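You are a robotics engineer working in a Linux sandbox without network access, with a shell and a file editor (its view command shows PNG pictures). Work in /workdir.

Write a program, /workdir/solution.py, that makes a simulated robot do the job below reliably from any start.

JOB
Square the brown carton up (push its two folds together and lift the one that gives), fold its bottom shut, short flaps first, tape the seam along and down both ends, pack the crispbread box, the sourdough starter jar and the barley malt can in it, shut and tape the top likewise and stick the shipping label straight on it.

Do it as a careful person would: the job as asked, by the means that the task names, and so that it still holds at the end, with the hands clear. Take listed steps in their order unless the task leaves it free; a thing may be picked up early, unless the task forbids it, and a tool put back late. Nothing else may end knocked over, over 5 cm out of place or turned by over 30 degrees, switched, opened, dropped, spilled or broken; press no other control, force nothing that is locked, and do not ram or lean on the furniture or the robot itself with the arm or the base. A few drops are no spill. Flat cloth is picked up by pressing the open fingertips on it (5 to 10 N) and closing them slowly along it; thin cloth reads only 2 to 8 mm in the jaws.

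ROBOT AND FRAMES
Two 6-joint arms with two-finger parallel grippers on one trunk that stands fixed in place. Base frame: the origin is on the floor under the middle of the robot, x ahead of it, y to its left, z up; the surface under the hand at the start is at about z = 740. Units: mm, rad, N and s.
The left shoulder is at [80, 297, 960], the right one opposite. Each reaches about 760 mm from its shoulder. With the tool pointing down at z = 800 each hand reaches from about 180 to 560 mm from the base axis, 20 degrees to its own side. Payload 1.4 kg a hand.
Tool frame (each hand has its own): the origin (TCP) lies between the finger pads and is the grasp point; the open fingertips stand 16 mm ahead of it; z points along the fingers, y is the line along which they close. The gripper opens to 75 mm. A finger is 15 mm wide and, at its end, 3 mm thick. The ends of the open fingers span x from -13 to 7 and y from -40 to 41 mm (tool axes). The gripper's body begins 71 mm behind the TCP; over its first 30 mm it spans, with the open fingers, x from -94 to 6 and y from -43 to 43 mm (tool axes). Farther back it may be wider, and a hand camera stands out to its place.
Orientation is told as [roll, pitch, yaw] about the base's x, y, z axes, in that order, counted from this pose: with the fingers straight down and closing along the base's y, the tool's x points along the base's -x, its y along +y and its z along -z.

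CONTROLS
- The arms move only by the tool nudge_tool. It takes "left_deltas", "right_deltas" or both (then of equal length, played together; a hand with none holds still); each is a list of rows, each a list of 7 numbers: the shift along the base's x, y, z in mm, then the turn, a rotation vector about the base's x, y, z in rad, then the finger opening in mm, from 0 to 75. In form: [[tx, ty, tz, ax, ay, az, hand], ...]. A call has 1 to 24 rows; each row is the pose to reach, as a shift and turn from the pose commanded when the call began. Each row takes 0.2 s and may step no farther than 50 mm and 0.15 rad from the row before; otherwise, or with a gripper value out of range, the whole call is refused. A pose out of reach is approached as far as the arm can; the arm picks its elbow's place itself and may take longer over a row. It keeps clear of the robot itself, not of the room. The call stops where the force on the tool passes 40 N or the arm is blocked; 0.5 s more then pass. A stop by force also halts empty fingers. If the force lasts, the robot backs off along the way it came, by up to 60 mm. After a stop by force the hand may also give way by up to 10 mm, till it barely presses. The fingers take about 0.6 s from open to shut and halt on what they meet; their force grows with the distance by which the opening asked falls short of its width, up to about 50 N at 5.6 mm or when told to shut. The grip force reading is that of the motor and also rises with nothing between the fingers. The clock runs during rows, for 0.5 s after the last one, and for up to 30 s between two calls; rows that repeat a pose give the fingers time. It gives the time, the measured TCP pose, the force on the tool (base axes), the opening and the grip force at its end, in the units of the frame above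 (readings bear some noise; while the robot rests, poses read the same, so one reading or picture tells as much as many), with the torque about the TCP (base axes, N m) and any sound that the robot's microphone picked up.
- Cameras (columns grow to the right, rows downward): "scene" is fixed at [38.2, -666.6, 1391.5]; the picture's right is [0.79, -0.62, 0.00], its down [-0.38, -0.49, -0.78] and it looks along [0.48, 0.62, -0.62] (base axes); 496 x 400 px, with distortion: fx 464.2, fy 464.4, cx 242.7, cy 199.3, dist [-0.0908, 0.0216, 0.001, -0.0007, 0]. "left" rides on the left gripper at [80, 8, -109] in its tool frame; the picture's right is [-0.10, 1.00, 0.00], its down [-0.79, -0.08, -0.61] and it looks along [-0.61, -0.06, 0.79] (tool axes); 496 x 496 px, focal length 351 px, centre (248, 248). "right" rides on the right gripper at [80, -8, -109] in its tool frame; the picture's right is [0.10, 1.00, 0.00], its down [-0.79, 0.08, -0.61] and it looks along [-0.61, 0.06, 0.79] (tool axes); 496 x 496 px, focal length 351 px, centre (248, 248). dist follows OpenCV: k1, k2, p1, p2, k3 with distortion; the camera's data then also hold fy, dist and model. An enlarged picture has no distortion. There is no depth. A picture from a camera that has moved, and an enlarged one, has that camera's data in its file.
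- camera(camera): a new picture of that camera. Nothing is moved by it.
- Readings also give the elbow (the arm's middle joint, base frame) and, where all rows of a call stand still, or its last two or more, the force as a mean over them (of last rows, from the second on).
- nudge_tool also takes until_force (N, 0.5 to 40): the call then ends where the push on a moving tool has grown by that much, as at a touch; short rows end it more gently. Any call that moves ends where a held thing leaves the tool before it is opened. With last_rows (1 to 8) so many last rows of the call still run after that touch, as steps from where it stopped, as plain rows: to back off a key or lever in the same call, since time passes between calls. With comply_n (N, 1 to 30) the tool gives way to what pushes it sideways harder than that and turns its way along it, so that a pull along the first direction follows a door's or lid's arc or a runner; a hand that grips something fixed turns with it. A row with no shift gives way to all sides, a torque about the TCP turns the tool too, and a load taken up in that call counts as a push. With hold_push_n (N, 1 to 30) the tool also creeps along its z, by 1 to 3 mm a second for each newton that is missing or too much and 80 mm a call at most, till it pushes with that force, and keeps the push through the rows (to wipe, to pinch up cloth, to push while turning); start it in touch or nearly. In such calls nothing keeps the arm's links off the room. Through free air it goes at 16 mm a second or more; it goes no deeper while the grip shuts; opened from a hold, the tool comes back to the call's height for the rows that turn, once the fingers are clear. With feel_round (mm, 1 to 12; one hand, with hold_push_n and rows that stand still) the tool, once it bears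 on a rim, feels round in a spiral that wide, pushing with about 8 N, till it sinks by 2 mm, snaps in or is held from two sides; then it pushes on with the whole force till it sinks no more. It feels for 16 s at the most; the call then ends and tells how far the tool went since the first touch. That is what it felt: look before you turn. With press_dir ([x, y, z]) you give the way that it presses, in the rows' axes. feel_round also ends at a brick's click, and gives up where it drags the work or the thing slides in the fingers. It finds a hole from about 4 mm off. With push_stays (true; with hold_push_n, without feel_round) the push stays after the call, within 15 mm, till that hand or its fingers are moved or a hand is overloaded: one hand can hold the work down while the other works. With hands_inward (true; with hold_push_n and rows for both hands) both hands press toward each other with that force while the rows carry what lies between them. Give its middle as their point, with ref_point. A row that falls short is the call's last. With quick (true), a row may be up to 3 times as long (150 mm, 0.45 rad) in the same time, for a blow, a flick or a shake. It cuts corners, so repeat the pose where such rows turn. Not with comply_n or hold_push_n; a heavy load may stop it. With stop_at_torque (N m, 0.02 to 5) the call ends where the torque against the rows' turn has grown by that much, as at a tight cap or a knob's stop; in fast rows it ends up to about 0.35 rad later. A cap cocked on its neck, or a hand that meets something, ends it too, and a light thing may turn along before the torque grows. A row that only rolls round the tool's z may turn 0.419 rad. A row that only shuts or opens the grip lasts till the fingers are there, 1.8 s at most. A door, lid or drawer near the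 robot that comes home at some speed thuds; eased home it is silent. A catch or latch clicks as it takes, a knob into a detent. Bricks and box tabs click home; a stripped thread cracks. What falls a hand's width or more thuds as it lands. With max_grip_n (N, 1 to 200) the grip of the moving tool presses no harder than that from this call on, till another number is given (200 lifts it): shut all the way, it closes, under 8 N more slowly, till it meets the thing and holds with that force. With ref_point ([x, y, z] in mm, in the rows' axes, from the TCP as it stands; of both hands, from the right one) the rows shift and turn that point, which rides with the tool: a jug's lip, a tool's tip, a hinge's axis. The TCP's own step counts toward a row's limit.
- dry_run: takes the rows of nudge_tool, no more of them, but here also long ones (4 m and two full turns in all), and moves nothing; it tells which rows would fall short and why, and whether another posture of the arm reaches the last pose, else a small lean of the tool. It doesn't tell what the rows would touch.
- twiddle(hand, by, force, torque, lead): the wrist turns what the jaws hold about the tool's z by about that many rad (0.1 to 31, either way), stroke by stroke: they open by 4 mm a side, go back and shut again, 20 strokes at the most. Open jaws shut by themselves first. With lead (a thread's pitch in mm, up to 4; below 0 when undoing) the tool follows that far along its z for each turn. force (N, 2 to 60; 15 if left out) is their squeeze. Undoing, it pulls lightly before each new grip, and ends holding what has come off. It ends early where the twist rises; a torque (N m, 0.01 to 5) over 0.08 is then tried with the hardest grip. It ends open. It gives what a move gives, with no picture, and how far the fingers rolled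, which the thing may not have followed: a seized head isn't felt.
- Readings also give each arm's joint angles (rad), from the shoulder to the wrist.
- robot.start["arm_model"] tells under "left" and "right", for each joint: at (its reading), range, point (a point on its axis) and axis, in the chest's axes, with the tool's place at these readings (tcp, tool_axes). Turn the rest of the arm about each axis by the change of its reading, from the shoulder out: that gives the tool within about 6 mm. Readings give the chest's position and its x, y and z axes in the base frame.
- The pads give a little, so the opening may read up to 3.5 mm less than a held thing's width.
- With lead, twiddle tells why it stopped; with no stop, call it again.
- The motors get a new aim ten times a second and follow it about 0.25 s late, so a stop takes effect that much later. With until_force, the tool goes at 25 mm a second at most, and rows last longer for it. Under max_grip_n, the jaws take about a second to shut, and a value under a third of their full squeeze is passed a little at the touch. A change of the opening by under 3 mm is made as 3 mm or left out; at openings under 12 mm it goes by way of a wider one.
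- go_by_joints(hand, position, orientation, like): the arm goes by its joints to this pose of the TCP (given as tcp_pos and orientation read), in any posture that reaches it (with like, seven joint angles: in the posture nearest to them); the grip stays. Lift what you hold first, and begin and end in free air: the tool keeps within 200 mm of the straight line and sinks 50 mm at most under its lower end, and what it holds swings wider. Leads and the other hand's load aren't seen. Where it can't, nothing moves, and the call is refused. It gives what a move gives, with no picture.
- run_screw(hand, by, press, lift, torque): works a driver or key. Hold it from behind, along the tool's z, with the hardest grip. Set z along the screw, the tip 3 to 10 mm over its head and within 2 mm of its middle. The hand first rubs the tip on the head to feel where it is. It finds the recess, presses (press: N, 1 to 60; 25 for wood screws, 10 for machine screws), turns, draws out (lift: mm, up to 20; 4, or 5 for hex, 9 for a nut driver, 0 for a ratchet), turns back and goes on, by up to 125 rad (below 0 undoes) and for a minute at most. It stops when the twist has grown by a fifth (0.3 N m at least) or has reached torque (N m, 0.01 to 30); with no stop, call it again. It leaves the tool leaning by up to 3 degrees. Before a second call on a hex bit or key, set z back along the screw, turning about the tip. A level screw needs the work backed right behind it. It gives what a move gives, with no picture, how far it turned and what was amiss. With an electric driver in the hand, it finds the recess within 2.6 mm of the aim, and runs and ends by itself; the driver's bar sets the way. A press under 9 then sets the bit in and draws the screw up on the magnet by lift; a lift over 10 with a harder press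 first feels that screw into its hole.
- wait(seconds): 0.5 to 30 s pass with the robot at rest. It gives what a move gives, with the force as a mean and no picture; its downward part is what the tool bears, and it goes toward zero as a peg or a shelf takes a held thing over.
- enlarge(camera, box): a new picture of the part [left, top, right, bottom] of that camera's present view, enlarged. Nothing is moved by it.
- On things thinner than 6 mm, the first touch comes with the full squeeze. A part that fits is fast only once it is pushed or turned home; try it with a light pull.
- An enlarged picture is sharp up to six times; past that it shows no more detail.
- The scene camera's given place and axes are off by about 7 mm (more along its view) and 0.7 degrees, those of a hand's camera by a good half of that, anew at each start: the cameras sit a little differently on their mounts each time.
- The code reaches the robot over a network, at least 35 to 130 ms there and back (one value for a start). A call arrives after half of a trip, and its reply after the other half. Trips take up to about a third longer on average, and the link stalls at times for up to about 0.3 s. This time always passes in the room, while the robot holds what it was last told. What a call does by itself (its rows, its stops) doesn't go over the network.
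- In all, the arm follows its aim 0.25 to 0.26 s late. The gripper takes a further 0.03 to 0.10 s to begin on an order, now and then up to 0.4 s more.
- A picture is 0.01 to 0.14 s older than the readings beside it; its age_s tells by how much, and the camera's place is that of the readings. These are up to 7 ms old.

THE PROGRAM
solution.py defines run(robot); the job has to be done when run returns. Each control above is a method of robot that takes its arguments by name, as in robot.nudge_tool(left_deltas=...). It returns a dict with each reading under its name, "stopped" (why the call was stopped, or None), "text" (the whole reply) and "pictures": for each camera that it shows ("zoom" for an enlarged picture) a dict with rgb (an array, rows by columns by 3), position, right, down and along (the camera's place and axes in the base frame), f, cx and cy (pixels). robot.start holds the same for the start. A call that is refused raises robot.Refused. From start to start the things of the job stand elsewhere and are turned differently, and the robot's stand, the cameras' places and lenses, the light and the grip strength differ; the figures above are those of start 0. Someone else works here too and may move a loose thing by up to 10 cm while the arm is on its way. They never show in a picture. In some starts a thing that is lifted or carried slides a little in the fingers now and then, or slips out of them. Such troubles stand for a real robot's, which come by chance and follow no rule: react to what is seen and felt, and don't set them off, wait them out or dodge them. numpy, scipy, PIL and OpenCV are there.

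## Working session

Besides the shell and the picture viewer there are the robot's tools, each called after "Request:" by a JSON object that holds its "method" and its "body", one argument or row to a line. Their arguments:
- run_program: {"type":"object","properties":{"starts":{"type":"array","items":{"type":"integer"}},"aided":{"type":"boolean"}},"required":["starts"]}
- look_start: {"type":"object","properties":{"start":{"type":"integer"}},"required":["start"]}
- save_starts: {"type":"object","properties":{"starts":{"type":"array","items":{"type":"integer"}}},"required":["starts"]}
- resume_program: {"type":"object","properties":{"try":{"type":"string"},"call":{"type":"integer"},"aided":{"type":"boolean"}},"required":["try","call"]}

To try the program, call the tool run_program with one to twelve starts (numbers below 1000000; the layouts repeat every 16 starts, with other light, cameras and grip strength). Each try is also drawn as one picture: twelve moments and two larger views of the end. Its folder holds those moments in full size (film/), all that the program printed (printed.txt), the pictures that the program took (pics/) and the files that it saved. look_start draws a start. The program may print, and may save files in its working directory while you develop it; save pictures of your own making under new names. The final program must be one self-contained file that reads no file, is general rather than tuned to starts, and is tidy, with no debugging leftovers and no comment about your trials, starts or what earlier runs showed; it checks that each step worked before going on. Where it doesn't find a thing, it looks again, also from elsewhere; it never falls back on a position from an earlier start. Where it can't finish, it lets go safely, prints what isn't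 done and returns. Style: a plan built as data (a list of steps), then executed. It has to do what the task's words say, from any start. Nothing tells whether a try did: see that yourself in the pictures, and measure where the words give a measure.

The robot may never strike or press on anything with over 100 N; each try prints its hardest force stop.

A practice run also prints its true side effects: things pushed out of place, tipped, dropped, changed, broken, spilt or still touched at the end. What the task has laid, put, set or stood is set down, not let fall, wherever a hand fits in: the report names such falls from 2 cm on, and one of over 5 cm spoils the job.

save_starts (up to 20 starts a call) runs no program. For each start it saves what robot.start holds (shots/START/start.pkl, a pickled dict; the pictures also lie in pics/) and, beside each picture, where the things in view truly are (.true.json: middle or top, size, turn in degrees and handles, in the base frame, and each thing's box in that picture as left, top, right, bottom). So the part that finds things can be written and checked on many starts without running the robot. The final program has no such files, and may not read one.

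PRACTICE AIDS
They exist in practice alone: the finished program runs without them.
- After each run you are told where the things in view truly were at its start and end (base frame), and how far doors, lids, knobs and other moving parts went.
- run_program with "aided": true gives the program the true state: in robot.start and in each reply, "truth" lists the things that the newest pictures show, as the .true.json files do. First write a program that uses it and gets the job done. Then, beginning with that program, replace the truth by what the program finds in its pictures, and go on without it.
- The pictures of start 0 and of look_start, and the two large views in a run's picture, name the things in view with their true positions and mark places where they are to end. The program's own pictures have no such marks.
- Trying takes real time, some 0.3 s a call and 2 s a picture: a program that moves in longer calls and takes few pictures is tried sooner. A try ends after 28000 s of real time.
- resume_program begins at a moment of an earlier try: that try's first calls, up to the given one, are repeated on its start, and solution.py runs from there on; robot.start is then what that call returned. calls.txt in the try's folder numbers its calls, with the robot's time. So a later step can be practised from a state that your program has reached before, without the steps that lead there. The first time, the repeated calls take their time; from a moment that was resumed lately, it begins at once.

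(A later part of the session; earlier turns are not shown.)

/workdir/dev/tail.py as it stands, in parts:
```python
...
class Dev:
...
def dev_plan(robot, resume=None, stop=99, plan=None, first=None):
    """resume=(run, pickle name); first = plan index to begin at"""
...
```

```bash
cd /workdir; cat runs/099_start26/log.txt | cut -c1-220
```

```text
== step 50 after call 238 clock 397.3 real 0 fetch
[240]  r tip=[426.6 -85.2 1008.9] e=[-2.7 -1.1 -2.1] eR=[-0.5 0.4 0.1] F=[3.7 1.3 0.5] gap=60.0
[243] see tape gun [717.7 -326.3 769.0] yaw 3.5 | err [2.7 2.7 0.0] yaw 4.0 tilt 0 m=0.76 moved 1
[244]  r tip=[623.9 -349.6 761.3] e=[-1.8 0.8 1.6] eR=[-0.0 -0.1 -0.3] F=[-7.1 -0.4 2.2] gap=60.0
[245]  r tip=[627.8 -349.8 760.9] e=[2.1 0.5 1.2] eR=[-0.2 -0.4 0.3] F=[-7.4 0.4 1.3] gap=60.0
[246]  r tip=[623.5 -348.8 758.7] e=[-2.0 1.4 -0.7] eR=[-0.0 0.7 0.3] F=[-3.2 -0.9 2.5] gap=60.0
[247]  r tip=[623.3 -348.6 758.5] e=[-2.2 1.6 -0.9] eR=[0.2 0.7 0.2] F=[-1.4 -1.9 3.5] gap=21.8
[249]  r tip=[622.3 -349.1 759.4] e=[-3.2 1.1 -1.0] eR=[0.2 0.9 0.2] F=[-4.5 0.2 -3.2] gap=21.8
[250]  r tip=[635.2 -350.1 842.6] e=[9.1 0.2 7.5] eR=[-0.1 -2.4 0.1] F=[0.1 0.0 -6.3] gap=21.8
   fits [np.float64(0.68), np.float64(0.68), np.float64(0.69)]
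[252] in right tape gun [732.9 -325.5 851.1] yaw 3.7 | err [9.9 2.5 -1.9] yaw 3.0 tilt 2 my tilt 1.1 grip at [-111.1 -18.3 4.3] change [0.9 0.0 8.1] [-0.0 2.1 -0.0] m=0.69 doubt [1.7 1.4 0.2] gap 21.8
[255]  l tip=[238.1 324.3 946.1] e=[-0.7 0.2 -3.1] eR=[-0.0 -0.1 -0.2] F=[1.8 -0.8 1.1] gap=59.6
   fits [np.float64(0.81), np.float64(0.79), np.float64(0.84)]
[260] in right tape gun [483.0 -141.6 1073.8] yaw 1.5 | err [5.0 4.4 -2.2] yaw -1.0 tilt 89 my tilt 90.7 grip at [-109.6 -18.3 -0.4] change [-1.0 0.0 -3.8] [-0.0 0.6 -0.0] m=0.84 doubt [1.8 1.1 0.3] gap 21.8
[261]  l tip=[433.1 -160.3 1096.3] e=[-1.6 -1.5 0.2] eR=[-0.0 0.4 -0.1] F=[-3.5 4.2 -2.2] gap=59.6
[262]  l tip=[435.2 -159.0 1096.4] e=[0.4 -0.2 0.4] eR=[0.2 -0.6 0.1] F=[-0.6 0.6 2.4] gap=59.6
[263]  l tip=[434.9 -159.1 1095.9] e=[0.2 -0.3 -0.1] eR=[0.1 -0.4 0.1] F=[-2.2 0.5 3.3] gap=21.8
[266]  l tip=[435.6 -159.0 1094.9] e=[0.8 -0.1 -1.1] eR=[0.2 -0.1 0.1] F=[-2.3 1.1 -3.0] gap=21.8
[266]  r tip=[400.1 -131.7 1130.2] e=[-2.8 1.3 3.0] eR=[0.3 -0.3 0.5] F=[4.5 -1.9 3.2] gap=21.8
[267]  r tip=[400.8 -132.5 1129.1] e=[-2.1 0.5 1.9] eR=[0.3 -0.4 0.4] F=[-0.1 -0.7 0.6] gap=59.8
[268]  r tip=[375.5 -191.1 1157.5] e=[1.7 -1.5 1.0] eR=[-0.0 -0.4 -0.6] F=[-3.0 3.4 -3.8] gap=59.8
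== step 51 after call 268 clock 444.5 real 92 back
[269]  l tip=[439.0 -156.7 1098.5] e=[1.2 -0.1 6.2] eR=[-0.4 -0.5 0.0] F=[0.0 -0.4 -1.0] gap=21.8
[270]  r tip=[375.2 -188.4 1151.1] e=[-3.5 -0.4 -0.2] eR=[-0.3 0.1 -0.2] F=[-0.3 -0.4 1.4] gap=59.8
   fits [np.float64(0.83), np.float64(0.82), np.float64(0.32)]
[273] in left tape gun [486.2 -142.4 1077.2] yaw -3.7 | err [5.2 2.6 -1.8] yaw -3.0 tilt 88 my tilt 88.0 grip at [-48.1 -18.3 0.1] change [-2.0 0.0 1.9] [0.0 -2.4 0.0] m=0.83 doubt [1.9 1.9 0.6] gap 21.8
[274]  r tip=[406.9 -129.1 1129.8] e=[-0.2 -0.3 0.6] eR=[0.0 -0.1 0.3] F=[-0.7 -1.6 1.5] gap=59.8
[275]  r tip=[407.4 -129.3 1126.6] e=[0.3 -0.4 -2.6] eR=[0.0 0.5 -0.1] F=[-0.1 -1.9 3.0] gap=21.8
[278]  l tip=[439.3 -156.0 1095.7] e=[1.5 0.6 3.3] eR=[-0.7 -0.3 -0.1] F=[0.6 -0.8 3.8] gap=21.8
[278]  r tip=[408.5 -128.9 1125.3] e=[1.4 0.1 -3.8] eR=[-0.3 0.8 -0.3] F=[-0.6 -2.6 -2.0] gap=21.8
[279]  l tip=[438.9 -156.5 1096.6] e=[1.2 0.1 4.2] eR=[-0.6 -0.3 -0.2] F=[0.2 -0.5 0.2] gap=59.8
[280]  l tip=[433.1 -87.0 1105.0] e=[3.9 0.7 4.0] eR=[-0.3 -0.3 0.4] F=[4.6 -4.6 1.2] gap=59.8
   fits [np.float64(0.69), np.float64(0.68), np.float64(0.68)]
[286] in right tape gun [716.7 -322.3 802.9] yaw 3.6 | err [6.7 3.7 -5.1] yaw 3.0 tilt 1 my tilt 2.2 grip at [-107.1 -18.3 5.3] change [1.4 -0.0 5.2] [0.0 1.4 0.0] m=0.69 doubt [1.7 1.5 0.2] gap 21.8
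[287]  r tip=[624.2 -347.6 787.8] e=[0.5 1.3 2.5] eR=[-0.0 0.0 0.3] F=[1.2 0.3 -1.2] gap=21.8
[289]  r tip=[617.5 -346.2 759.9] e=[-5.9 2.7 -3.1] eR=[0.1 1.1 0.4] F=[1.0 0.6 3.9] gap=21.8
[290]  r tip=[617.7 -346.3 759.3] e=[-5.8 2.5 -3.7] eR=[0.1 0.9 0.5] F=[-1.6 -0.1 1.9] gap=59.8
[291]  r tip=[617.7 -346.3 759.2] e=[-5.8 2.5 -3.8] eR=[0.1 1.0 0.5] F=[-1.6 0.0 1.9] gap=59.8
[292]  r tip=[591.6 -350.5 807.5] e=[0.6 0.4 0.0] eR=[-0.2 -0.3 0.1] F=[6.7 -0.4 -1.2] gap=59.8
[294] see tape gun [707.5 -321.7 769.0] yaw 3.6 | err [3.5 1.3 0.0] yaw 4.0 tilt 0 m=0.72 moved 11
== step 52 after call 294 clock 483.6 real 175 fetch
[295]  l tip=[237.2 322.7 948.1] e=[-1.4 -1.5 -1.1] eR=[-0.2 0.6 0.4] F=[3.6 -1.0 1.4] gap=59.8
[296]  r tip=[588.8 -347.8 799.6] e=[-1.0 -0.3 3.1] eR=[-0.2 -0.2 0.1] F=[-6.9 0.1 0.8] gap=59.8
[298] see tape gun [706.8 -321.5 769.0] yaw 3.6 | err [2.8 1.5 0.0] yaw 4.0 tilt 0 m=0.81 moved 1
[299]  r tip=[613.1 -345.5 761.2] e=[-1.7 0.2 1.6] eR=[0.0 -0.1 -0.4] F=[-6.5 -0.2 1.7] gap=59.8
[300]  r tip=[616.5 -344.6 761.4] e=[1.6 1.0 1.7] eR=[-0.1 -0.3 0.1] F=[-7.1 0.9 1.1] gap=59.8
[301]  r tip=[616.4 -344.5 761.2] e=[1.6 1.1 1.6] eR=[0.0 -0.1 0.3] F=[-6.6 1.5 1.6] gap=59.8
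[302]  r tip=[616.5 -344.5 761.1] e=[1.7 1.1 1.5] eR=[-0.1 -0.1 0.3] F=[-6.6 1.9 2.3] gap=21.8
[304]  r tip=[616.1 -345.1 762.0] e=[1.3 0.4 1.4] eR=[-0.1 0.0 0.4] F=[-2.2 -0.1 -4.8] gap=21.8
[305]  r tip=[624.9 -348.1 844.8] e=[9.6 -2.5 9.7] eR=[-0.3 -2.7 0.3] F=[1.2 1.5 -6.5] gap=21.8
   fits [np.float64(0.71), np.float64(0.7), np.float64(0.72)]
[307] in right tape gun [714.4 -323.6 853.5] yaw 3.9 | err [5.4 2.4 1.5] yaw 4.0 tilt 2 my tilt 1.3 grip at [-103.0 -18.3 4.2] change [2.2 0.0 2.4] [-0.0 1.4 -0.0] m=0.72 doubt [1.7 1.4 0.4] gap 21.8
   fits [np.float64(0.84), np.float64(0.83), np.float64(0.86)]
[314] in right tape gun [484.3 -138.3 1073.5] yaw -0.2 | err [3.3 0.7 -0.5] yaw -1.0 tilt 90 my tilt 89.8 grip at [-101.4 -18.3 2.5] change [-0.3 -0.0 -3.2] [0.0 -0.6 0.0] m=0.86 doubt [1.8 1.1 0.5] gap 21.8
[315]  l tip=[433.3 -155.4 1094.4] e=[-2.4 -0.8 -1.7] eR=[0.0 0.5 -0.4] F=[-4.3 4.4 -1.8] gap=59.8
[316]  l tip=[435.6 -155.1 1096.3] e=[-0.2 -0.6 0.2] eR=[0.1 -0.4 0.1] F=[-3.9 3.8 -2.0] gap=59.8
[317]  l tip=[436.4 -155.0 1096.4] e=[0.5 -0.5 0.3] eR=[0.1 -0.5 0.3] F=[-5.3 5.8 -0.7] gap=21.8
[320]  l tip=[437.1 -155.1 1095.4] e=[1.2 -0.6 -0.7] eR=[0.2 -0.2 0.4] F=[-6.2 5.5 -4.7] gap=21.8
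[320]  r tip=[407.3 -129.3 1124.1] e=[-1.2 3.7 2.6] eR=[0.3 -0.0 0.6] F=[2.7 -1.9 0.5] gap=21.8
[321]  r tip=[406.5 -129.4 1123.3] e=[-1.9 3.6 1.9] eR=[0.3 0.3 0.5] F=[3.5 0.0 0.9] gap=59.8
[322]  r tip=[382.7 -191.2 1152.6] e=[3.4 -1.7 1.7] eR=[-0.1 -0.2 -0.5] F=[-2.3 4.3 -3.8] gap=59.8
== step 53 after call 322 clock 522.4 real 256 back
[323]  l tip=[437.5 -156.2 1092.4] e=[-0.3 0.7 0.2] eR=[0.1 -0.2 0.1] F=[-5.0 4.4 -3.8] gap=21.8
[324]  r tip=[378.9 -189.4 1152.4] e=[0.2 -1.4 1.1] eR=[-0.3 -0.2 -0.3] F=[-3.5 3.6 -3.2] gap=59.8
   fits [np.float64(0.82), np.float64(0.82), np.float64(0.27)]
[327] in left tape gun [486.2 -139.1 1069.9] yaw -0.6 | err [4.2 0.9 -1.1] yaw -1.0 tilt 90 my tilt 89.7 grip at [-50.4 -18.3 1.2] change [0.7 0.0 -0.0] [-0.0 -0.6 0.0] m=0.82 doubt [1.9 1.9 0.6] gap 21.8
[328]  r tip=[406.8 -130.0 1123.2] e=[-0.4 -1.0 0.5] eR=[0.1 0.1 -0.0] F=[0.0 -1.4 2.0] gap=59.8
[329]  r tip=[407.0 -130.0 1122.1] e=[-0.2 -1.0 -0.6] eR=[0.1 0.1 -0.1] F=[-1.3 -2.7 1.5] gap=21.8
[332]  l tip=[439.0 -157.2 1094.6] e=[1.1 -0.3 2.4] eR=[-0.1 -0.7 0.2] F=[-5.3 8.9 0.3] gap=21.8
[332]  r tip=[408.4 -130.2 1121.9] e=[1.2 -1.1 -0.7] eR=[-0.1 -0.0 -0.3] F=[0.1 -5.0 -1.9] gap=21.8
[333]  l tip=[439.0 -156.4 1094.9] e=[1.1 0.5 2.7] eR=[-0.2 -0.7 0.2] F=[0.2 0.1 -0.3] gap=59.8
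[334]  l tip=[432.6 -85.8 1101.9] e=[3.5 2.1 0.9] eR=[-0.1 -0.4 0.4] F=[4.2 -3.7 0.5] gap=59.8
   fits [np.float64(0.66), np.float64(0.66), np.float64(0.67)]
[340] in right tape gun [723.0 -321.2 806.9] yaw 3.7 | err [8.0 3.8 -8.1] yaw 3.0 tilt 0 my tilt 1.0 grip at [-110.9 -18.3 9.0] change [-0.5 0.0 10.1] [-0.0 0.8 0.0] m=0.67 doubt [1.8 1.4 0.3] gap 21.8
[341]  r tip=[621.0 -347.4 790.6] e=[1.4 1.8 1.8] eR=[-0.3 0.1 0.3] F=[4.2 0.9 -3.4] gap=21.8
[343]  r tip=[613.6 -347.2 762.0] e=[-5.8 2.0 -4.6] eR=[-0.2 1.3 0.6] F=[-1.6 0.1 3.0] gap=21.8
[344]  r tip=[614.7 -346.8 762.3] e=[-4.8 2.3 -4.3] eR=[-0.3 1.0 0.5] F=[-0.3 -0.2 2.0] gap=59.8
[345]  r tip=[614.7 -346.9 762.2] e=[-4.8 2.2 -4.4] eR=[-0.3 1.0 0.5] F=[-1.4 0.2 2.5] gap=59.8
[346]  r tip=[587.3 -351.1 810.3] e=[-0.2 0.1 -1.1] eR=[0.0 -0.0 0.1] F=[5.5 -0.5 -1.6] gap=59.8
[348] see tape gun [705.7 -323.2 769.0] yaw 3.9 | err [3.7 1.8 0.0] yaw 4.0 tilt 0 m=0.86 moved 12
== step 54 after call 348 clock 560.2 real 340 END
```

```bash
cd /workdir; cat src/70_carton.py
```

```text
# ---------------------------------------------------------------- squaring the carton up

HALF_OPEN = 15.0


def leaning(arms, hand, point, yaw, side, lean=8):
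    """Tool axes that lean forward as far as it takes to reach a point with the fingertips."""
    while lean < 45 and arms.room(hand, placed(point, down(yaw, lean, side))) < 0.25:
        lean += 2
    return down(yaw, lean, side)


def lies_ready(carton, site):
    return abs(wrap(carton.pose.yaw + 90)) < 7 and norm((carton.pose.p - site)[:2]) < 18


def flat_shift(arms, carton, site):
    """Stages in which two fingertips take the flat carton by opposite edges toward the site, and its track."""
    askew = wrap(carton.pose.yaw + 90)
    if abs(askew) <= 45:
        across, angle = -185 * X, -askew
    else:
        across = max((125.6 * Y, -125.6 * Y, 185 * X, -185 * X), key=lambda v: (carton.pose.R @ unit(v))[1])
        slant = wrap(bearing(carton.pose.R @ across) - 90)
        angle = float(np.clip(math.copysign(36, askew) - askew, -54 - slant, 54 - slant))
    toward_robot = np.cross(Z, unit(across)) * np.clip(carton.pose.p[0] - 440, 0, 38)
    there = Pose(level(site, carton.pose.p[2]), carton.pose.R)
    poses = [carton.pose, carton.pose.toward(there, 0.5), there] + [there.turned(Z, angle * k / 4) for k in range(1, 5)]

    def stage(pose, out, height, force, pace):
        ways = {}
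        for hand, s in SIDE.items():
            inward = -s * pose.R @ unit(across)
            point = level(pose(s * across + toward_robot) - (2.5 + out) * inward, TABLE + 2 + height)
            R = leaning(arms, hand, point, 0.6 * wrap(bearing(pose.R @ across) - 90), -12 * s)
            ways[hand] = Way(placed(point, R), 0, force * inward, pace=pace)
        return ways

    return [stage(poses[0], 14, 50, 0, 30), stage(poses[0], 14, 12, 0, 15), stage(poses[0], 12, 0, 0, 5),
            *[stage(pose, 0, 0, 5, 5 if pose is poses[0] else 9) for pose in poses],
            stage(poses[-1], 10, 2, 0, 5), stage(poses[-1], 16, 60, 0, 15)], [carton.moved(pose) for pose in poses]


def approach(bench, plan, name='carton', leeway=35.0):
    """Brings the hands to the first stage of a plan made for a thing, and makes sure that it is still there."""
    for _ in range(4):
        thing = bench.things[name]
        stages = plan(thing)
        if any(Router(bench.arms, []).clearance(hand, joints_for(hand, way.pose)[0], gap=way.gap) < -8
               for stage in stages for hand, way in stage.items()):
            raise Trouble(f'the {name} is too near the robot')
        bench.go(stages[0])
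        shift, angle = bench.look(thing, [hand for hand in bench.free if hand in stages[0]]).pose.gap_to(thing.pose)
        if shift + 100 * angle > leeway:
            break
        if shift + 100 * angle < 12:
            return plan(bench.things[name])
    raise Trouble(f'the {name} does not stay put')


def lay_ready(bench):
    """Slides the flat carton to the site, with a fold toward each hand."""
    for _ in range(6):
        if bench.inspect().fold > HALF_OPEN or lies_ready(bench.carton, bench.flat_site):
            return
        stages = approach(bench, lambda carton: flat_shift(bench.arms, carton, bench.flat_site)[0])
        bench.arms.run(*stages[:2])
        bench.arms.settle(*HANDS)
        bench.arms.run(*stages[2:])
        bench.put(flat_shift(bench.arms, bench.carton, bench.flat_site)[1][-1])
    raise Trouble('the flat carton does not come round')


HOOK_GAP = 40.0
LOWER_TIP, UPPER_TIP = TIP - HOOK_GAP / 2 * Y, TIP + HOOK_GAP / 2 * Y


def squaring(carton, height=9.5):
    """Stages: the left fingertips stop one fold, the right ones push the other at that height, lift it and bend it over."""
    along, middle = heading(carton.pose.yaw), level(carton.sheared(0).pose.p, TABLE)
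    axes = {'left': down(carton.pose.yaw + 90, 8, -30), 'right': down(carton.pose.yaw + 90, 8, 30)}

    def stop(out, above, force=0.0, pace=5):
        push = force * along - (1.5 * Z if force else 0)
        return Way(placed(middle - (186 + out) * along + above * Z, axes['left']), 0, push, pace=pace)

    def prise(out, above, force=0.0, pace=4, rest=0):
        point = middle + (185 + out) * along + (height + above) * Z
        return Way(placed(point, axes['right'], LOWER_TIP), HOOK_GAP, -force * along, LOWER_TIP, pace, rest)

    def bend(fold, push=0.0, seat=0.0, above=0.0, pace=6, rest=0):
        wall = cos(fold) * along + sin(fold) * Z
        point = middle + 38 * along + WIDE * wall + (CARD + 2 + above) * Z
        return Way(placed(point, axes['right'], LOWER_TIP), HOOK_GAP, -push * along - seat * wall, LOWER_TIP, pace, rest)

    stages = [{'left': stop(10, 50), 'right': prise(16, 40)}, {'left': stop(8, 14, pace=15), 'right': prise(14, 10, pace=15)},
              {'left': stop(7, 7), 'right': prise(10, 0, rest=1)}, {'left': stop(2, 2), 'right': prise(3, 0)},
              {'left': stop(0, 2, 6), 'right': prise(0, 0, 6, rest=2)},
              {'left': stop(0, 2, 22), 'right': prise(0, 0, 22, rest=1)},
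              {'left': stop(0, 2, 22), 'right': prise(-4, 25, 22, 3)},
              {'left': stop(0, 2, 18), 'right': prise(-11, 48, 18, 4, rest=1)}]
    if carton.fold > HALF_OPEN:
        stages = [{'left': stop(10, 50), 'right': bend(carton.fold, above=45)},
                  {'left': stop(7, 7), 'right': bend(carton.fold, above=10)}, {'left': stop(2, 2), 'right': bend(carton.fold)}]
    stages += [{'left': stop(0, 2, push + seat * cos(fold)), 'right': bend(fold, push, seat)} for fold, push, seat in
               ((35, 6, 7), (48, 5, 6), (60, 4.5, 6), (75, 4, 6), (90, 4, 6), (102, 4, 7)) if fold > carton.fold]
    stages += [{'left': stop(25, 20, pace=10)}, {'left': stop(70, 90, pace=30)}, {'left': stop(90, 170, pace=30)}]
    stages += [{'right': bend(fold, 5.5, 7, rest=3 * (fold > 145))} for fold in (114, 126, 137, 147)]
    stages += [{'right': bend(fold, 0.5, 3, pace=5)} for fold in (136, 125, 113, 102, 92)]
    stages += [{'right': bend(91, above=above, pace=pace)} for above, pace in ((10, 4), (50, 20))]
    return stages


def prise_open(bench):
    """Pushes the folds together till the right one comes up, and gives the stages that follow."""
    arms, height = bench.arms, 9.5

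    def span():
        return norm(arms.tip('left') - arms.pose('right')(LOWER_TIP))

    for _ in range(5):
        stages = approach(bench, lambda carton: squaring(carton, height))
        arms.run(*stages[1:3])
        arms.settle('right')
        arms.run(*stages[3:5])
        if span() < 362:
            height -= 2
        else:
            arms.run(stages[5])
            pushed = span()
            arms.run(*stages[6:8])
            if span() < pushed - 2:
                return stages[8:]
            height += 1.5
        arms.run(*stages[4:2:-1], stages[1])
    raise Trouble('the carton does not open')


def is_square(carton):
    return abs(carton.fold - 90) < 15


def square_up(bench):
    if bench.carton.standing:
        return
    if not is_square(bench.carton):
        bench.arms.run(*(approach(bench, squaring)[1:] if bench.carton.fold > HALF_OPEN else prise_open(bench)))
        bench.inspect(bench.carton.sheared(88).doubting(fold=15))
    if not is_square(bench.carton):
        raise Trouble('the carton is not square')


# ---------------------------------------------------------------- turning it over and round

SEAM = 32.0
SQUEEZE = 8.5


def squeezing(half, point, line, lean, squeeze=0.0, weight=0.0, out=0.0, pace=12, rest=0, roll=0):
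    """The stage that has closed fingertips on two walls, `half` to either side of a point on the bearing `line`.

    Rolled fingertips touch with one corner each, so that the carton swings freely between them.
    """
    local = TIP + roll / 2 * X
    return {hand: Way(placed(point + s * (half + out) * heading(line), down(line - 90, lean, -35 * s) @ turn(Z, -roll * s), local),
                      0, -s * squeeze * heading(line) - weight * Z, local, pace, rest) for hand, s in SIDE.items()}


def leftward(direction):
    """The bearing of a line, taken toward the robot's left."""
    return 90 + wrap(bearing(direction) - 90, 180)


def hold_on(carton):
    """The bearing of the line on which two fingertips take the carton, and half its width there."""
    axis, width = (X, LONG) if abs(carton.pose.R[2, 2]) > 0.7 else (Z, WIDE)
    return leftward(carton.pose.R @ axis), width / 2 + CARD


def tumbling(carton, goal):
    """Stages that tip the carton over away from the robot till it stands, and the carton after each quarter turn.

    Closed fingertips press two walls near the end that is to come up, and the carton swings between them.
    """
    (across, half), quarters = hold_on(carton), 1 + carton.standing
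    stage, depth = functools.partial(squeezing, half), (LONG + WIDE) / 2 + 2 * CARD - half
    turned = [carton.posed(Pose(goal, carton.pose.turned(heading(across), 90 * k).turned(Z, 90 - across).R))
              for k in range(quarters, 0, -1)]
    offset = math.copysign(45 if carton.standing else 36, turned[0].pose.R[2, 1]) * Y
    start, end = carton.pose(offset), turned[0].pose(offset)
    high = TABLE + math.hypot(depth, end[2] - TABLE) + 22
    roll = 0 if carton.standing else 14
    stages = [stage(start + 15 * Z, across, 42, out=32, roll=roll), stage(start, across, 42, out=12, roll=roll),
              stage(start, across, 42, SQUEEZE, pace=4, rest=2, roll=roll)]
    if carton.standing:
        stages += [stage(level(start, high), across, 42, SQUEEZE, pace=8), stage(level(end, high), 90, 42, SQUEEZE, pace=8),
                   stage(level(end, high), 90, 6, SQUEEZE)]
    else:
        stages += [stage(start + 50 * Z, across, 30, SQUEEZE, pace=8, roll=roll),
                   stage(level(start, high), across, 8, SQUEEZE, pace=8, rest=4, roll=roll)]
    stage = functools.partial(stage, line=90, lean=6, roll=14)
    return stages + [stage(level(end, high), squeeze=SQUEEZE, pace=6, rest=8), stage(end + 6 * Z, squeeze=SQUEEZE, pace=5),
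                     stage(end, squeeze=SQUEEZE, weight=1.5, pace=3, rest=1), stage(end, out=8, pace=4),
                     stage(end + 5 * Z, out=35)], turned


def tumble(bench, end_up):
    """Tips the carton over in the air and sets it down with that end up."""
    def is_over():
        return bench.carton.standing and bench.carton.upper_end == end_up

    if not is_over():
        bring_round(bench)
        goal = level(vec(max(455.0, bench.edge + (110 if hold_on(bench.carton)[1] > 100 else 135)), 0), TABLE)
        stages = approach(bench, lambda carton: tumbling(carton, goal)[0])
        landed, *bench.landings = *tumbling(bench.carton, goal)[1], bench.carton
        bench.arms.run(*stages[1:])
        bench.inspect(landed.doubting(fold=5))
    if not is_over():
        raise Trouble('the carton has not gone over')
    bench.landings = []


def sliding(carton, goal, lean):
    """Stages in which closed fingertips take the carton by two walls and slide it to the goal pose."""
    def stage(pose, squeeze=0.0, out=0.0, above=0.0, pace=9):
        line, half = hold_on(carton.moved(pose))
        return squeezing(half, pose.p + (15 * carton.standing + above) * Z, line, lean, squeeze, 0, out, pace)

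    return [stage(carton.pose, out=32, above=15), stage(carton.pose, out=12), stage(carton.pose, 6, pace=4),
            *[stage(carton.pose.toward(goal, share), 6) for share in (0.25, 0.5, 0.75, 1)],
            stage(goal, out=8, pace=4), stage(goal, out=35, above=5)]


def swivelling(carton, goal, hand, wall, shift, yaw, lean):
    """Stages in which a hand takes a standing long flap by its edge and slides the carton to the goal pose."""
    hinge = carton.hinge(carton.upper_end, wall)
    grip = Pose(hinge((0, shift, FLAP - 12)), down(bearing(hinge.R[:, 1]) + yaw, lean))
    poses = [carton.pose.toward(goal, share) * carton.pose.inv() * grip for share in (0.25, 0.5, 0.75, 1)]
    ways = [Way(backed_off(grip), 50), Way(grip, 50, pace=12, rest=1), Way(grip, 0, rest=5)]
    ways += [Way(pose.shifted(2 * Z), 0, pace=12) for pose in poses]
    return [{hand: way} for way in ways + [Way(poses[-1], 0, rest=1), Way(poses[-1], 50, rest=4), Way(backed_off(poses[-1]), 50)]]


def site_for(bench, seam):
    """The carton's pose at the site; lying, it has an end toward the robot."""
    carton, seam = bench.carton, seam * bench.carton.standing
    R = turn(Z, wrap(seam + 90 - hold_on(carton)[0], 180)) @ carton.pose.R
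    return Pose(level(bench.site + 40 * cos(seam) * Y, carton.pose.p[2]), R)


def at_site(bench, seam=SEAM):
    goal, exact = site_for(bench, seam), bench.carton.standing and seam == SEAM
    shift = (bench.carton.pose.p - goal.p) * (1, 1 if bench.carton.standing else 0.25, 0)
    return norm(shift) < (25 if exact else 35) and bench.carton.pose.gap_to(goal)[1] < (0.11 if exact else 0.22)


def bring_round(bench, seam=SEAM):
    """Brings the carton to the site, with its long walls on the bearing `seam`, unless it is there."""
    for _ in range(4):
        if at_site(bench, seam):
            return
        carton, goal = bench.carton, site_for(bench, seam)
        can_pinch = carton.standing and carton.upper_flaps[LONG_WALLS].max() < 20
        if can_pinch and max(abs(hold_on(carton)[0] - 90), seam) > 50:
            hand, *hold = max(itertools.product(HANDS, LONG_WALLS, (-70, -35, 0, 35, 70), (0, 180), (15, 28, 42)), key=lambda choice: min(
                40.0, bench.ease(swivelling(carton, goal, *choice), ['carton'])) - 0.03 * abs(choice[2]))
            bench.go({OTHER[hand]: HOME[OTHER[hand]]})
            stages = approach(bench, lambda seen: swivelling(seen, goal, hand, *hold))
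        else:
            lean = max((30, 20, 42, 10), key=lambda slant: min(25.0, bench.ease(sliding(carton, goal, slant), ['carton'])))
            stages = approach(bench, lambda seen: sliding(seen, goal, lean))
        bench.arms.run(*stages[1:])
        bench.inspect(bench.carton.moved(goal).doubting(fold=5))
    raise Trouble('the carton does not come round')
```

```bash
cd /workdir; cat > dev/exp.py <<'E'
TRIES = 3
_tumble = tumble
def traced(bench, **kw):
    Dev.trace = True
    try: _tumble(bench, **kw)
    finally: Dev.trace = False
PLAN = [s._replace(action=traced) if s.action is _tumble else s for s in PLAN]
def run(robot):
    dev_plan(robot)
E
dev/build
```

```text
2684 lines
```

Request:
{"method": "run_program", "body": {
  "starts": [30,27],
  "aided": true
}}

```text
start 30: the program ran to its end; ended at 622 s after 385 calls; force stops 0; side effects: pk gun is still touched; picture: runs/100_start30/film.png
truly, at the start (base frame, mm): brown carton middle [458.0, -85.0, 742.0], turned -20.0 degrees; crispbread box middle [396.0, 181.0, 773.0], turned -168.0 degrees; brown carton inside top [443.0, -127.0, 818.0], turned -20.0 degrees; sourdough starter jar middle [423.0, -490.0, 776.0], turned -91.0 degrees; barley malt can middle [426.0, -266.0, 775.0], turned 50.0 degrees; shipping label middle [610.0, 327.0, 815.0], turned -98.0 degrees; brown carton left bottom flap middle [396.0, -153.0, 748.0], turned to 0.0 degrees (shut 90.0, open 0.0); brown carton front bottom flap middle [428.0, -168.0, 742.0], turned to 0.0 degrees (shut 90.0, open 0.0); brown carton left wall middle [425.0, -73.0, 748.0], turned to 2.0 degrees (shut 90.0, open 0.0); brown carton left top flap middle [454.0, 7.0, 748.0], turned to 0.0 degrees (shut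 90.0, open 0.0); brown carton back bottom flap middle [569.0, -219.0, 751.0], turned to 0.0 degrees (shut 90.0, open 0.0); brown carton front top flap middle [488.0, -1.0, 742.0], turned to 0.0 degrees (shut 90.0, open 0.0); brown carton right bottom flap middle [603.0, -227.0, 744.0], turned to -0.0 degrees (shut 90.0, open 0.0); brown carton back wall middle [599.0, -136.0, 751.0], turned to 178.0 degrees (shut 90.0, open 0.0); red tape gun middle [675.0, -354.0, 769.0], turned 4.0 degrees; brown carton back top flap middle [629.0, -52.0, 751.0], turned to 0.0 degrees (shut 90.0, open 0.0)
truly, at the end (base frame, mm): brown carton middle [411.0, 98.0, 866.0], turned -149.0 degrees; crispbread box middle [390.0, 334.0, 773.0], turned -174.0 degrees; brown carton inside top [450.0, 32.0, 911.0], turned -149.0 degrees; sourdough starter jar middle [423.0, -490.0, 776.0], turned -91.0 degrees; barley malt can middle [362.0, -342.0, 775.0], turned 50.0 degrees; shipping label middle [610.0, 327.0, 815.0], turned -98.0 degrees; red tape gun middle [465.0, -156.0, 1101.0], turned -27.0 degrees; brown carton back bottom flap middle [464.0, -4.0, 917.0], turned to 90.4 degrees (shut 90.0, open 0.0); brown carton right bottom flap middle [384.0, -8.0, 911.0], turned to 93.5 degrees (shut 90.0, open 0.0); brown carton back wall middle [483.0, -37.0, 866.0], turned to 92.6 degrees (shut 90.0, open 0.0); brown carton right wall middle [351.0, -26.0, 866.0], turned to 87.4 degrees (shut 90.0, open 0.0); brown carton front bottom flap middle [430.0, 66.0, 917.0], turned to 90.4 degrees (shut 90.0, open 0.0); brown carton back top flap middle [484.0, -38.0, 778.0], turned to -0.9 degrees (shut 90.0, open 0.0); brown carton right top flap middle [351.0, -26.0, 782.0], turned to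 0.1 degrees (shut 90.0, open 0.0)
truly, parts that move: brown carton left bottom flap turns from 90 (shut) to 0 (open) degrees: 0 at the start, 0 to 172 on the way, 94.4 at the end; brown carton front bottom flap turns from 90 (shut) to 0 (open) degrees: 0 at the start, -1.5 to 90.4 on the way, 90.4 at the end; brown carton left wall turns from 90 (shut) to 0 (open) degrees: 2 at the start, 2 to 135 on the way, 87.4 at the end; brown carton left top flap turns from 90 (shut) to 0 (open) degrees: 0 at the start, 0 to 1.5 on the way, 1.2 at the end; brown carton back bottom flap turns from 90 (shut) to 0 (open) degrees: 0 at the start, -1.5 to 90.4 on the way, 90.4 at the end; brown carton front top flap turns from 90 (shut) to 0 (open) degrees: 0 at the start, -1.7 to 2.6 on the way, 1.7 at the end; brown carton right bottom flap turns from 90 (shut) to 0 (open) degrees: -0 at the start, -0.3 to 172 on the way, 93.5 at the end; brown carton back wall turns from 90 (shut) to 0 (open) degrees: 178 at the start, 45 to 178 on the way, 92.6 at the end

start 27: the program ran to its end; ended at 482 s after 285 calls; force stops 0; side effects: pk gun is still touched; pk gun does not stay where it was left; picture: runs/100_start27/film.png
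truly, at the start (base frame, mm): brown carton middle [469.0, 126.0, 742.0], turned -26.0 degrees; crispbread box middle [379.0, 398.0, 773.0], turned -132.0 degrees; brown carton inside top [449.0, 86.0, 818.0], turned -26.0 degrees; sourdough starter jar middle [426.0, -380.0, 776.0], turned -8.0 degrees; barley malt can middle [475.0, -271.0, 775.0], turned -49.0 degrees; shipping label middle [526.0, 392.0, 815.0], turned -113.0 degrees; bakery door lever middle [188.0, 636.0, 1021.0], turned to -0.0 degrees (shut 0.0, open 40.0); bakery door middle [-100.0, 636.0, 999.0], turned to 0.0 degrees (shut 0.0, open 100.0); label feeder middle [550.0, 382.0, 777.0], turned -113.0 degrees; brown carton left top flap middle [475.0, 217.0, 748.0], turned to 0.0 degrees (shut 90.0, open 0.0)
truly, at the end (base frame, mm): brown carton middle [404.0, 115.0, 866.0], turned -149.0 degrees; crispbread box middle [379.0, 398.0, 773.0], turned -132.0 degrees; sourdough starter jar middle [426.0, -380.0, 776.0], turned -8.0 degrees; barley malt can middle [529.0, -385.0, 775.0], turned -43.0 degrees; shipping label middle [526.0, 392.0, 815.0], turned -113.0 degrees; red tape gun middle [472.0, -82.0, 1012.0], turned 24.0 degrees; brown carton back bottom flap middle [458.0, 13.0, 917.0], turned to 90.4 degrees (shut 90.0, open 0.0); brown carton right bottom flap middle [378.0, 9.0, 910.0], turned to 94.3 degrees (shut 90.0, open 0.0); brown carton back wall middle [477.0, -20.0, 866.0], turned to 92.6 degrees (shut 90.0, open 0.0); brown carton front bottom flap middle [424.0, 83.0, 917.0], turned to 90.3 degrees (shut 90.0, open 0.0); brown carton right wall middle [345.0, -10.0, 866.0], turned to 87.4 degrees (shut 90.0, open 0.0); brown carton left bottom flap middle [503.0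, 87.0, 910.0], turned to 94.2 degrees (shut 90.0, open 0.0); brown carton back top flap middle [478.0, -20.0, 778.0], turned to -0.5 degrees (shut 90.0, open 0.0); brown carton right top flap middle [345.0, -9.0, 782.0], turned to 0.2 degrees (shut 90.0, open 0.0)
truly, parts that move: bakery door lever turns from 0 (shut) to 40 (open) degrees: -0 at the start, -0 to -0 on the way, -0 at the end; bakery door turns from 0 (shut) to 100 (open) degrees: 0 at the start, 0 to 0 on the way, 0 at the end; brown carton left top flap turns from 90 (shut) to 0 (open) degrees: 0 at the start, 0 to 1.5 on the way, 1.1 at the end; brown carton left wall turns from 90 (shut) to 0 (open) degrees: 2 at the start, 2 to 135 on the way, 87.4 at the end; brown carton front top flap turns from 90 (shut) to 0 (open) degrees: 0 at the start, -2.7 to 2.7 on the way, 2 at the end; brown carton left bottom flap turns from 90 (shut) to 0 (open) degrees: 0 at the start, 0 to 172 on the way, 94.2 at the end; brown carton front bottom flap turns from 90 (shut) to 0 (open) degrees: 0.1 at the start, -0.3 to 90.4 on the way, 90.3 at the end; brown carton back top flap turns from 90 (shut) to 0 (open) degrees: 0 at the start, -0.5 to 5.1 on the way, -0.5 at the end
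```

```bash
cd /workdir; ls runs | tail -3; dev/brief 100; dev/brief 101
```

```text
099_start26
100_start27
100_start30
#### 100_start27
== step 0 after call 0 clock 0.0 real 0 find the things
[26] find crispbread box m=0.53
TROUBLE 1 Trouble('there is no room for the fingers at the barley malt can') take:1484 < move_aside:1529 < clear_place:1574
   recovered; held {} packed set()
TROUBLE 9 Trouble('the fingers have missed the tape gun') hand_over:2041 < put_gun_back:2062
  [277] >> right hand out of reach, approached as far as the arm can: row 21 (row 21: the arm would meet the other arm; short by 7.0 mm and 0.07 rad)
  [278] >> right hand out of reach, approached as far as the arm can: row 1 (row 1: the arm would meet the other arm; short by 6.0 mm and 0.07 rad)
  [279] >> right hand out of reach, approached as far as the arm can: row 1 (row 1: the arm would meet the other arm; short by 9.0 mm and 0.105 rad)
  [280] >> right hand out of reach, approached as far as the arm can: row 1 (row 1: the arm would meet the other arm; short by 7.0 mm and 0.105 rad)
  [281] >> right hand out of reach, approached as far as the arm can: row 1 (row 1: the arm would meet the other arm; short by 9.0 mm and 0.122 rad)
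  [282] >> right hand out of reach, approached as far as the arm can: row 1 (row 1: the arm would meet the other arm; short by 8.0 mm and 0.105 rad)
  [283] >> right hand out of reach, approached as far as the arm can: row 1 (row 1: the arm would meet the other arm; short by 9.0 mm and 0.122 rad)
  [284] >> left hand out of reach, approached as far as the arm can: row 1 (row 1: the arm would meet the other arm; short by 28.0 mm and 0.07 rad)
  [284] >> stopped in row 2 (left hand): the arm was blocked (hand on the other arm); the commanded pose is now the measured one
  [285] >> left hand out of reach, approached as far as the arm can: row 4 (row 4: the arm would meet the other arm; short by 20.0 mm and 0.052 rad)
  [285] >> stopped in row 4 (left hand): the arm was blocked; the commanded pose is now the measured one
Could not put the tape gun back after the bottom: stopped in row 4 (left hand): the arm was blocked.
== step 99 after call 285 clock 482.1 real 939 END FAILED
   before step 4: fold 88    before step 5: fold 87 
#### 100_start30
== step 0 after call 0 clock 0.0 real 0 find the things
TROUBLE 2 Trouble('the flat carton does not come round') lay_ready:1647
   recovered; held {} packed set()
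TROUBLE 9 Trouble('the fingers have missed the tape gun') hand_over:2041 < put_gun_back:2062
  [342] >> right hand out of reach, approached as far as the arm can: row 2 (row 2: the arm would meet the other arm; short by 7.0 mm and 0.07 rad)
  [343] >> right hand out of reach, approached as far as the arm can: row 1 (row 1: the arm would meet the other arm; short by 13.0 mm and 0.14 rad)
  [344] >> right hand out of reach, approached as far as the arm can: row 1 (row 1: the arm would meet the other arm; short by 14.0 mm and 0.122 rad)
  [345] >> right hand out of reach, approached as far as the arm can: row 1 (row 1: the arm would meet the other arm; short by 14.0 mm and 0.122 rad)
  [346] >> right hand out of reach, approached as far as the arm can: row 1 (row 1: the arm would meet the other arm; short by 15.0 mm and 0.122 rad)
  [347] >> right hand out of reach, approached as far as the arm can: row 1 (row 1: the arm would meet the other arm; short by 14.0 mm and 0.122 rad)
  [348] >> right hand out of reach, approached as far as the arm can: row 1 (row 1: the arm would meet the other arm; short by 14.0 mm and 0.122 rad)
  [349] >> left hand out of reach, approached as far as the arm can: row 1 (row 1: the arm would meet the other arm; short by 29.0 mm and 0.052 rad)
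  [350] >> left hand out of reach, approached as far as the arm can: row 1 (row 1: the arm would meet the other arm; short by 43.0 mm and 0.087 rad)
  [351] >> left hand out of reach, approached as far as the arm can: row 1 (row 1: the arm would meet the other arm; short by 43.0 mm and 0.087 rad)
  [352] >> left hand out of reach, approached as far as the arm can: row 1 (row 1: the arm would meet the other arm; short by 17.0 mm and 0.052 rad)
  [353] >> left hand out of reach, approached as far as the arm can: row 1 (row 1: the arm would meet the other arm; short by 8.0 mm and 0.052 rad)
  [354] >> left hand out of reach, approached as far as the arm can: row 1 (row 1: the arm would meet the other arm; short by 6.0 mm and 0.052 rad)
  [356] >> right hand out of reach, approached as far as the arm can: row 1 (row 1: the arm would meet the other arm; short by 10.0 mm and 0.105 rad)
  [357] >> right hand out of reach, approached as far as the arm can: row 1 (row 1: the arm would meet the other arm; short by 15.0 mm and 0.122 rad)
  [358] >> right hand out of reach, approached as far as the arm can: row 1 (row 1: the arm would meet the other arm; short by 12.0 mm and 0.087 rad)
  [359] >> right hand out of reach, approached as far as the arm can: row 1 (row 1: the arm would meet the other arm; short by 19.0 mm and 0.105 rad)
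  [360] >> right hand out of reach, approached as far as the arm can: row 1 (row 1: the arm would meet the other arm; short by 17.0 mm and 0.035 rad)
  [365] >> right hand out of reach, approached as far as the arm can: row 7 (row 7: the arm would meet the other arm; short by 10.0 mm and 0.035 rad)
  [366] >> right hand out of reach, approached as far as the arm can: row 1 (row 1: the arm would meet the other arm; short by 19.0 mm and 0.07 rad)
  [367] >> right hand out of reach, approached as far as the arm can: row 1 (row 1: the arm would meet the other arm; short by 32.0 mm and 0.14 rad)
  [368] >> right hand out of reach, approached as far as the arm can: row 1 (row 1: the arm would meet the other arm; short by 31.0 mm and 0.122 rad)
  [369] >> right hand out of reach, approached as far as the arm can: row 1 (row 1: the arm would meet the other arm; short by 31.0 mm and 0.122 rad)
  [370] >> right hand out of reach, approached as far as the arm can: row 1 (row 1: the arm would meet the other arm; short by 31.0 mm and 0.122 rad)
   recovered; held {'left': 'tape gun'} packed set()
TROUBLE 9 Trouble('the fingers have missed the tape gun') hand_over:2041 < put_gun_back:2062
   before step 4: fold 88    before step 5: fold 79 
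#### 101*
grep: /workdir/runs/101*/log.txt: No such file or directory
awk: fatal: cannot open file `/workdir/runs/101*/log.txt' for reading: No such file or directory
grep: /workdir/runs/101*/log.txt: No such file or directory
grep: /workdir/runs/101*/log.txt: No such file or directory
```

```bash
cd /workdir; for s in 27 30; do awk '/== step 8 /,/== recover/' runs/100_start$s/log.txt | cut -c1-230 | head -70; echo; done
```

```text
== step 8 after call 216 clock 362.0 real 669 tape the bottom
[220] see carton [450.3 32.5 865.7] yaw -148.7 fold 87 flaps [[52, 92, 53, 92], [0, 0, 0, 0]] | err [-0.6 -0.7 -0.3] 0.2deg fold 87 bb=53 fb=52 lb=94 rb=94 m=0.91 moved 1
   fits [np.float64(0.89), np.float64(0.89), 0]
[222] in left tape gun [633.4 146.7 1098.7] yaw -143.9 | err [0.4 -0.3 -2.3] yaw -148.0 tilt 90 my tilt 89.4 grip at [-50.5 -18.3 3.1] change [1.2 -0.0 -2.4] [0.0 -0.7 0.0] m=0.89 doubt [1.9 1.2 0.3] gap 21.8
[228]  r tip=[386.4 -2.2 917.5] e=[-7.2 -0.4 -2.4] eR=[-0.7 1.1 0.8] F=[-1.6 -0.4 26.5] gap=50.7
  [230] >> heard: rip
[230]  l tip=[611.9 108.0 1062.4] e=[1.2 0.7 3.8] eR=[-0.2 -0.8 -0.2] F=[12.8 3.1 -2.7] gap=21.8
  [231] >> heard: rip
[232]  l tip=[592.7 96.4 1122.2] e=[0.3 0.2 1.8] eR=[0.0 0.1 -0.2] F=[9.2 -0.7 -0.7] gap=21.8
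  [233] >> heard: rip
  [234] >> heard: rip
[234]  l tip=[574.1 84.6 1118.6] e=[1.6 0.6 0.3] eR=[-0.0 -0.2 -0.2] F=[6.7 -0.6 4.3] gap=21.8
  [235] >> heard: rip, rip
[235]  l tip=[499.0 40.6 1122.5] e=[-0.4 0.9 -0.1] eR=[-0.1 0.5 -0.4] F=[5.2 -0.6 4.0] gap=21.8
[242]  r tip=[395.4 0.7 962.9] e=[1.3 2.4 2.6] eR=[0.5 -0.8 0.1] F=[0.7 0.0 -2.8] gap=50.0
[243]  r tip=[393.1 -2.0 961.3] e=[-0.8 -0.2 1.2] eR=[-0.3 -0.2 0.0] F=[0.4 0.5 -2.3] gap=0.0
  [245] >> heard: rip, rip, rip
  [246] >> heard: rip
[246]  l tip=[312.7 -75.6 1105.6] e=[-0.7 -2.2 1.1] eR=[-0.6 0.5 -0.6] F=[1.6 0.1 4.4] gap=21.8
[252]  r tip=[478.5 -12.5 919.4] e=[-5.9 1.9 -0.7] eR=[0.3 1.9 0.0] F=[1.6 -2.5 22.8] gap=0.0
[253]  l tip=[294.0 -86.6 1100.9] e=[-1.5 -2.3 1.5] eR=[-0.7 0.8 -0.5] F=[1.5 0.4 3.7] gap=21.8
[255]  l tip=[258.8 -107.3 1063.7] e=[0.1 -0.6 1.5] eR=[-0.1 0.3 0.0] F=[1.1 0.2 -0.5] gap=21.8
  [256] >> heard: rip
[256]  l tip=[261.3 -104.7 1029.1] e=[2.0 1.6 0.6] eR=[0.4 -0.1 0.4] F=[-3.7 -2.3 0.0] gap=21.8
  [257] >> heard: snap
[257]  l tip=[252.8 -111.7 1177.6] e=[-0.5 -1.8 6.1] eR=[-1.6 -0.3 0.0] F=[-2.1 4.6 -7.3] gap=21.8
[262]  r tip=[483.2 -10.7 962.4] e=[-1.4 3.6 2.1] eR=[0.9 0.8 -0.1] F=[0.4 -0.2 -2.1] gap=0.0
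== step 9 after call 263 clock 441.2 real 855 put the tape gun back after the bottom
   fits [np.float64(0.79), np.float64(0.79), 0]
[268] in left tape gun [492.3 -138.9 1061.4] yaw -0.9 | err [1.3 0.1 -2.6] yaw 0.0 tilt 90 my tilt 89.5 grip at [-56.3 -18.3 2.4] change [5.4 0.0 2.9] [-0.0 -1.2 0.0] m=0.79 doubt [1.7 1.8 0.5] gap 21.8
[269]  r tip=[413.8 -128.1 1115.2] e=[-0.3 0.4 -0.1] eR=[-0.0 -0.1 0.1] F=[-0.7 -1.7 2.9] gap=60.3
[270]  r tip=[415.2 -127.9 1115.4] e=[1.0 0.6 0.1] eR=[0.1 -0.5 -0.1] F=[-1.0 -0.9 2.7] gap=48.8
[271]  r tip=[415.3 -127.9 1115.4] e=[1.1 0.6 0.1] eR=[0.1 -0.5 -0.1] F=[-1.1 -1.9 2.6] gap=48.8
TROUBLE 9 Trouble('the fingers have missed the tape gun') hand_over:2041 < put_gun_back:2062
[271]  true [449.9 34.2 866.0] ex[-85 -52   0] ey[   0    0 -100] yaw -148.5 fold 87 bbf=90 fbf=90 lbf=94 rbf=94
Could not put the tape gun back after the bottom: the fingers have missed the tape gun.
== recover after call 271

== step 8 after call 280 clock 457.7 real 814 tape the bottom
[284] see carton [447.7 30.4 865.7] yaw -149.3 fold 88 flaps [[52, 92, 53, 92], [0, 0, 0, 0]] | err [-0.1 1.7 -0.3] 0.0deg fold 87 bb=53 fb=52 lb=94 rb=94 m=0.95 moved 0
   fits [np.float64(0.88), 0, np.float64(0.88)]
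[286] in left tape gun [627.9 142.6 1101.5] yaw -150.8 | err [1.9 2.6 -1.5] yaw -149.0 tilt 90 my tilt 90.1 grip at [-52.5 -18.3 4.3] change [3.2 0.0 -3.8] [0.0 0.3 -0.0] m=0.88 doubt [2.1 1.0 0.6] gap 21.8
[292]  r tip=[385.4 -8.9 918.7] e=[-5.3 -5.2 -1.1] eR=[-1.9 0.9 0.1] F=[-1.9 -1.6 28.2] gap=50.5
  [294] >> heard: rip
[294]  l tip=[611.0 103.5 1062.3] e=[1.3 0.8 1.7] eR=[-0.1 0.0 0.3] F=[10.9 3.4 -3.3] gap=21.8
  [295] >> heard: rip
[296]  l tip=[590.5 92.9 1125.9] e=[0.7 2.1 3.3] eR=[-0.1 -0.3 0.4] F=[10.2 -0.4 -0.9] gap=21.8
  [298] >> heard: rip
[298]  l tip=[570.0 79.5 1117.5] e=[0.4 0.6 -2.9] eR=[0.1 0.2 0.1] F=[7.0 -0.1 3.1] gap=21.8
  [299] >> heard: rip, rip
[299]  l tip=[494.7 36.3 1121.2] e=[-1.1 1.3 -3.5] eR=[-0.0 1.0 -0.1] F=[5.4 0.3 4.8] gap=21.8
[306]  r tip=[393.2 -2.2 964.2] e=[2.1 1.1 3.8] eR=[0.5 -0.8 -0.4] F=[0.2 0.0 -2.6] gap=50.2
[307]  r tip=[390.6 -4.4 963.0] e=[-0.4 -1.0 2.9] eR=[-0.2 -0.2 -0.3] F=[-0.8 -0.9 -2.5] gap=0.0
  [309] >> heard: rip, rip, rip
  [310] >> heard: rip
[310]  l tip=[305.2 -76.8 1107.1] e=[-2.5 -0.1 0.9] eR=[-0.5 1.1 -0.5] F=[3.2 -0.5 2.3] gap=21.8
[316]  r tip=[475.4 -16.1 920.8] e=[-5.8 0.8 0.8] eR=[0.2 1.8 0.0] F=[1.2 -2.8 22.1] gap=0.0
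[317]  l tip=[289.5 -88.4 1100.6] e=[-0.1 -1.0 -0.4] eR=[-0.3 0.6 0.1] F=[0.9 0.5 4.6] gap=21.8
[319]  l tip=[254.0 -110.0 1067.8] e=[1.6 -0.4 3.8] eR=[-0.7 0.0 0.2] F=[1.1 0.0 -1.0] gap=21.8
  [320] >> heard: rip
[320]  l tip=[255.7 -109.2 1036.1] e=[2.7 0.1 5.7] eR=[-0.8 -0.7 0.3] F=[-4.5 -2.0 -1.0] gap=21.8
  [321] >> heard: snap
[321]  l tip=[245.5 -114.0 1179.0] e=[-1.7 -1.4 5.7] eR=[-1.5 -0.7 -0.1] F=[-3.2 4.5 -6.9] gap=21.8
[326]  r tip=[479.6 -13.8 964.4] e=[-1.9 2.9 4.1] eR=[1.1 0.8 -0.1] F=[0.0 0.0 -3.5] gap=0.0
   least room step 8 0.03 l J0
== step 9 after call 327 clock 537.6 real 1004 put the tape gun back after the bottom
   fits [np.float64(0.4), np.float64(0.4), np.float64(0.57)]
[332] in left tape gun [505.0 -124.4 1049.4] yaw 15.6 | err [20.0 17.6 -23.6] yaw 0.0 tilt 90 my tilt 98.0 grip at [-81.8 -18.3 2.9] change [29.3 -0.0 -9.7] [0.0 11.3 -0.0] m=0.57 doubt [2.8 3.2 0.9] gap 21.8
[333]  r tip=[425.9 -133.1 1104.3] e=[-0.2 0.1 1.5] eR=[-0.2 -0.3 0.2] F=[4.8 -2.0 1.8] gap=59.5
[334]  r tip=[427.4 -133.1 1104.8] e=[1.2 0.1 2.0] eR=[-0.1 -0.4 -0.2] F=[4.8 -2.4 1.3] gap=41.2
[335]  r tip=[427.4 -133.1 1104.8] e=[1.2 0.1 2.0] eR=[-0.1 -0.4 -0.2] F=[5.0 -2.4 1.4] gap=41.2
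TROUBLE 9 Trouble('the fingers have missed the tape gun') hand_over:2041 < put_gun_back:2062
[335]  true [446.8 30.7 866.0] ex[-86 -51   0] ey[   0    0 -100] yaw -149.3 fold 87 bbf=90 fbf=90 lbf=94 rbf=94
Could not put the tape gun back after the bottom: the fingers have missed the tape gun.
== recover after call 335
```

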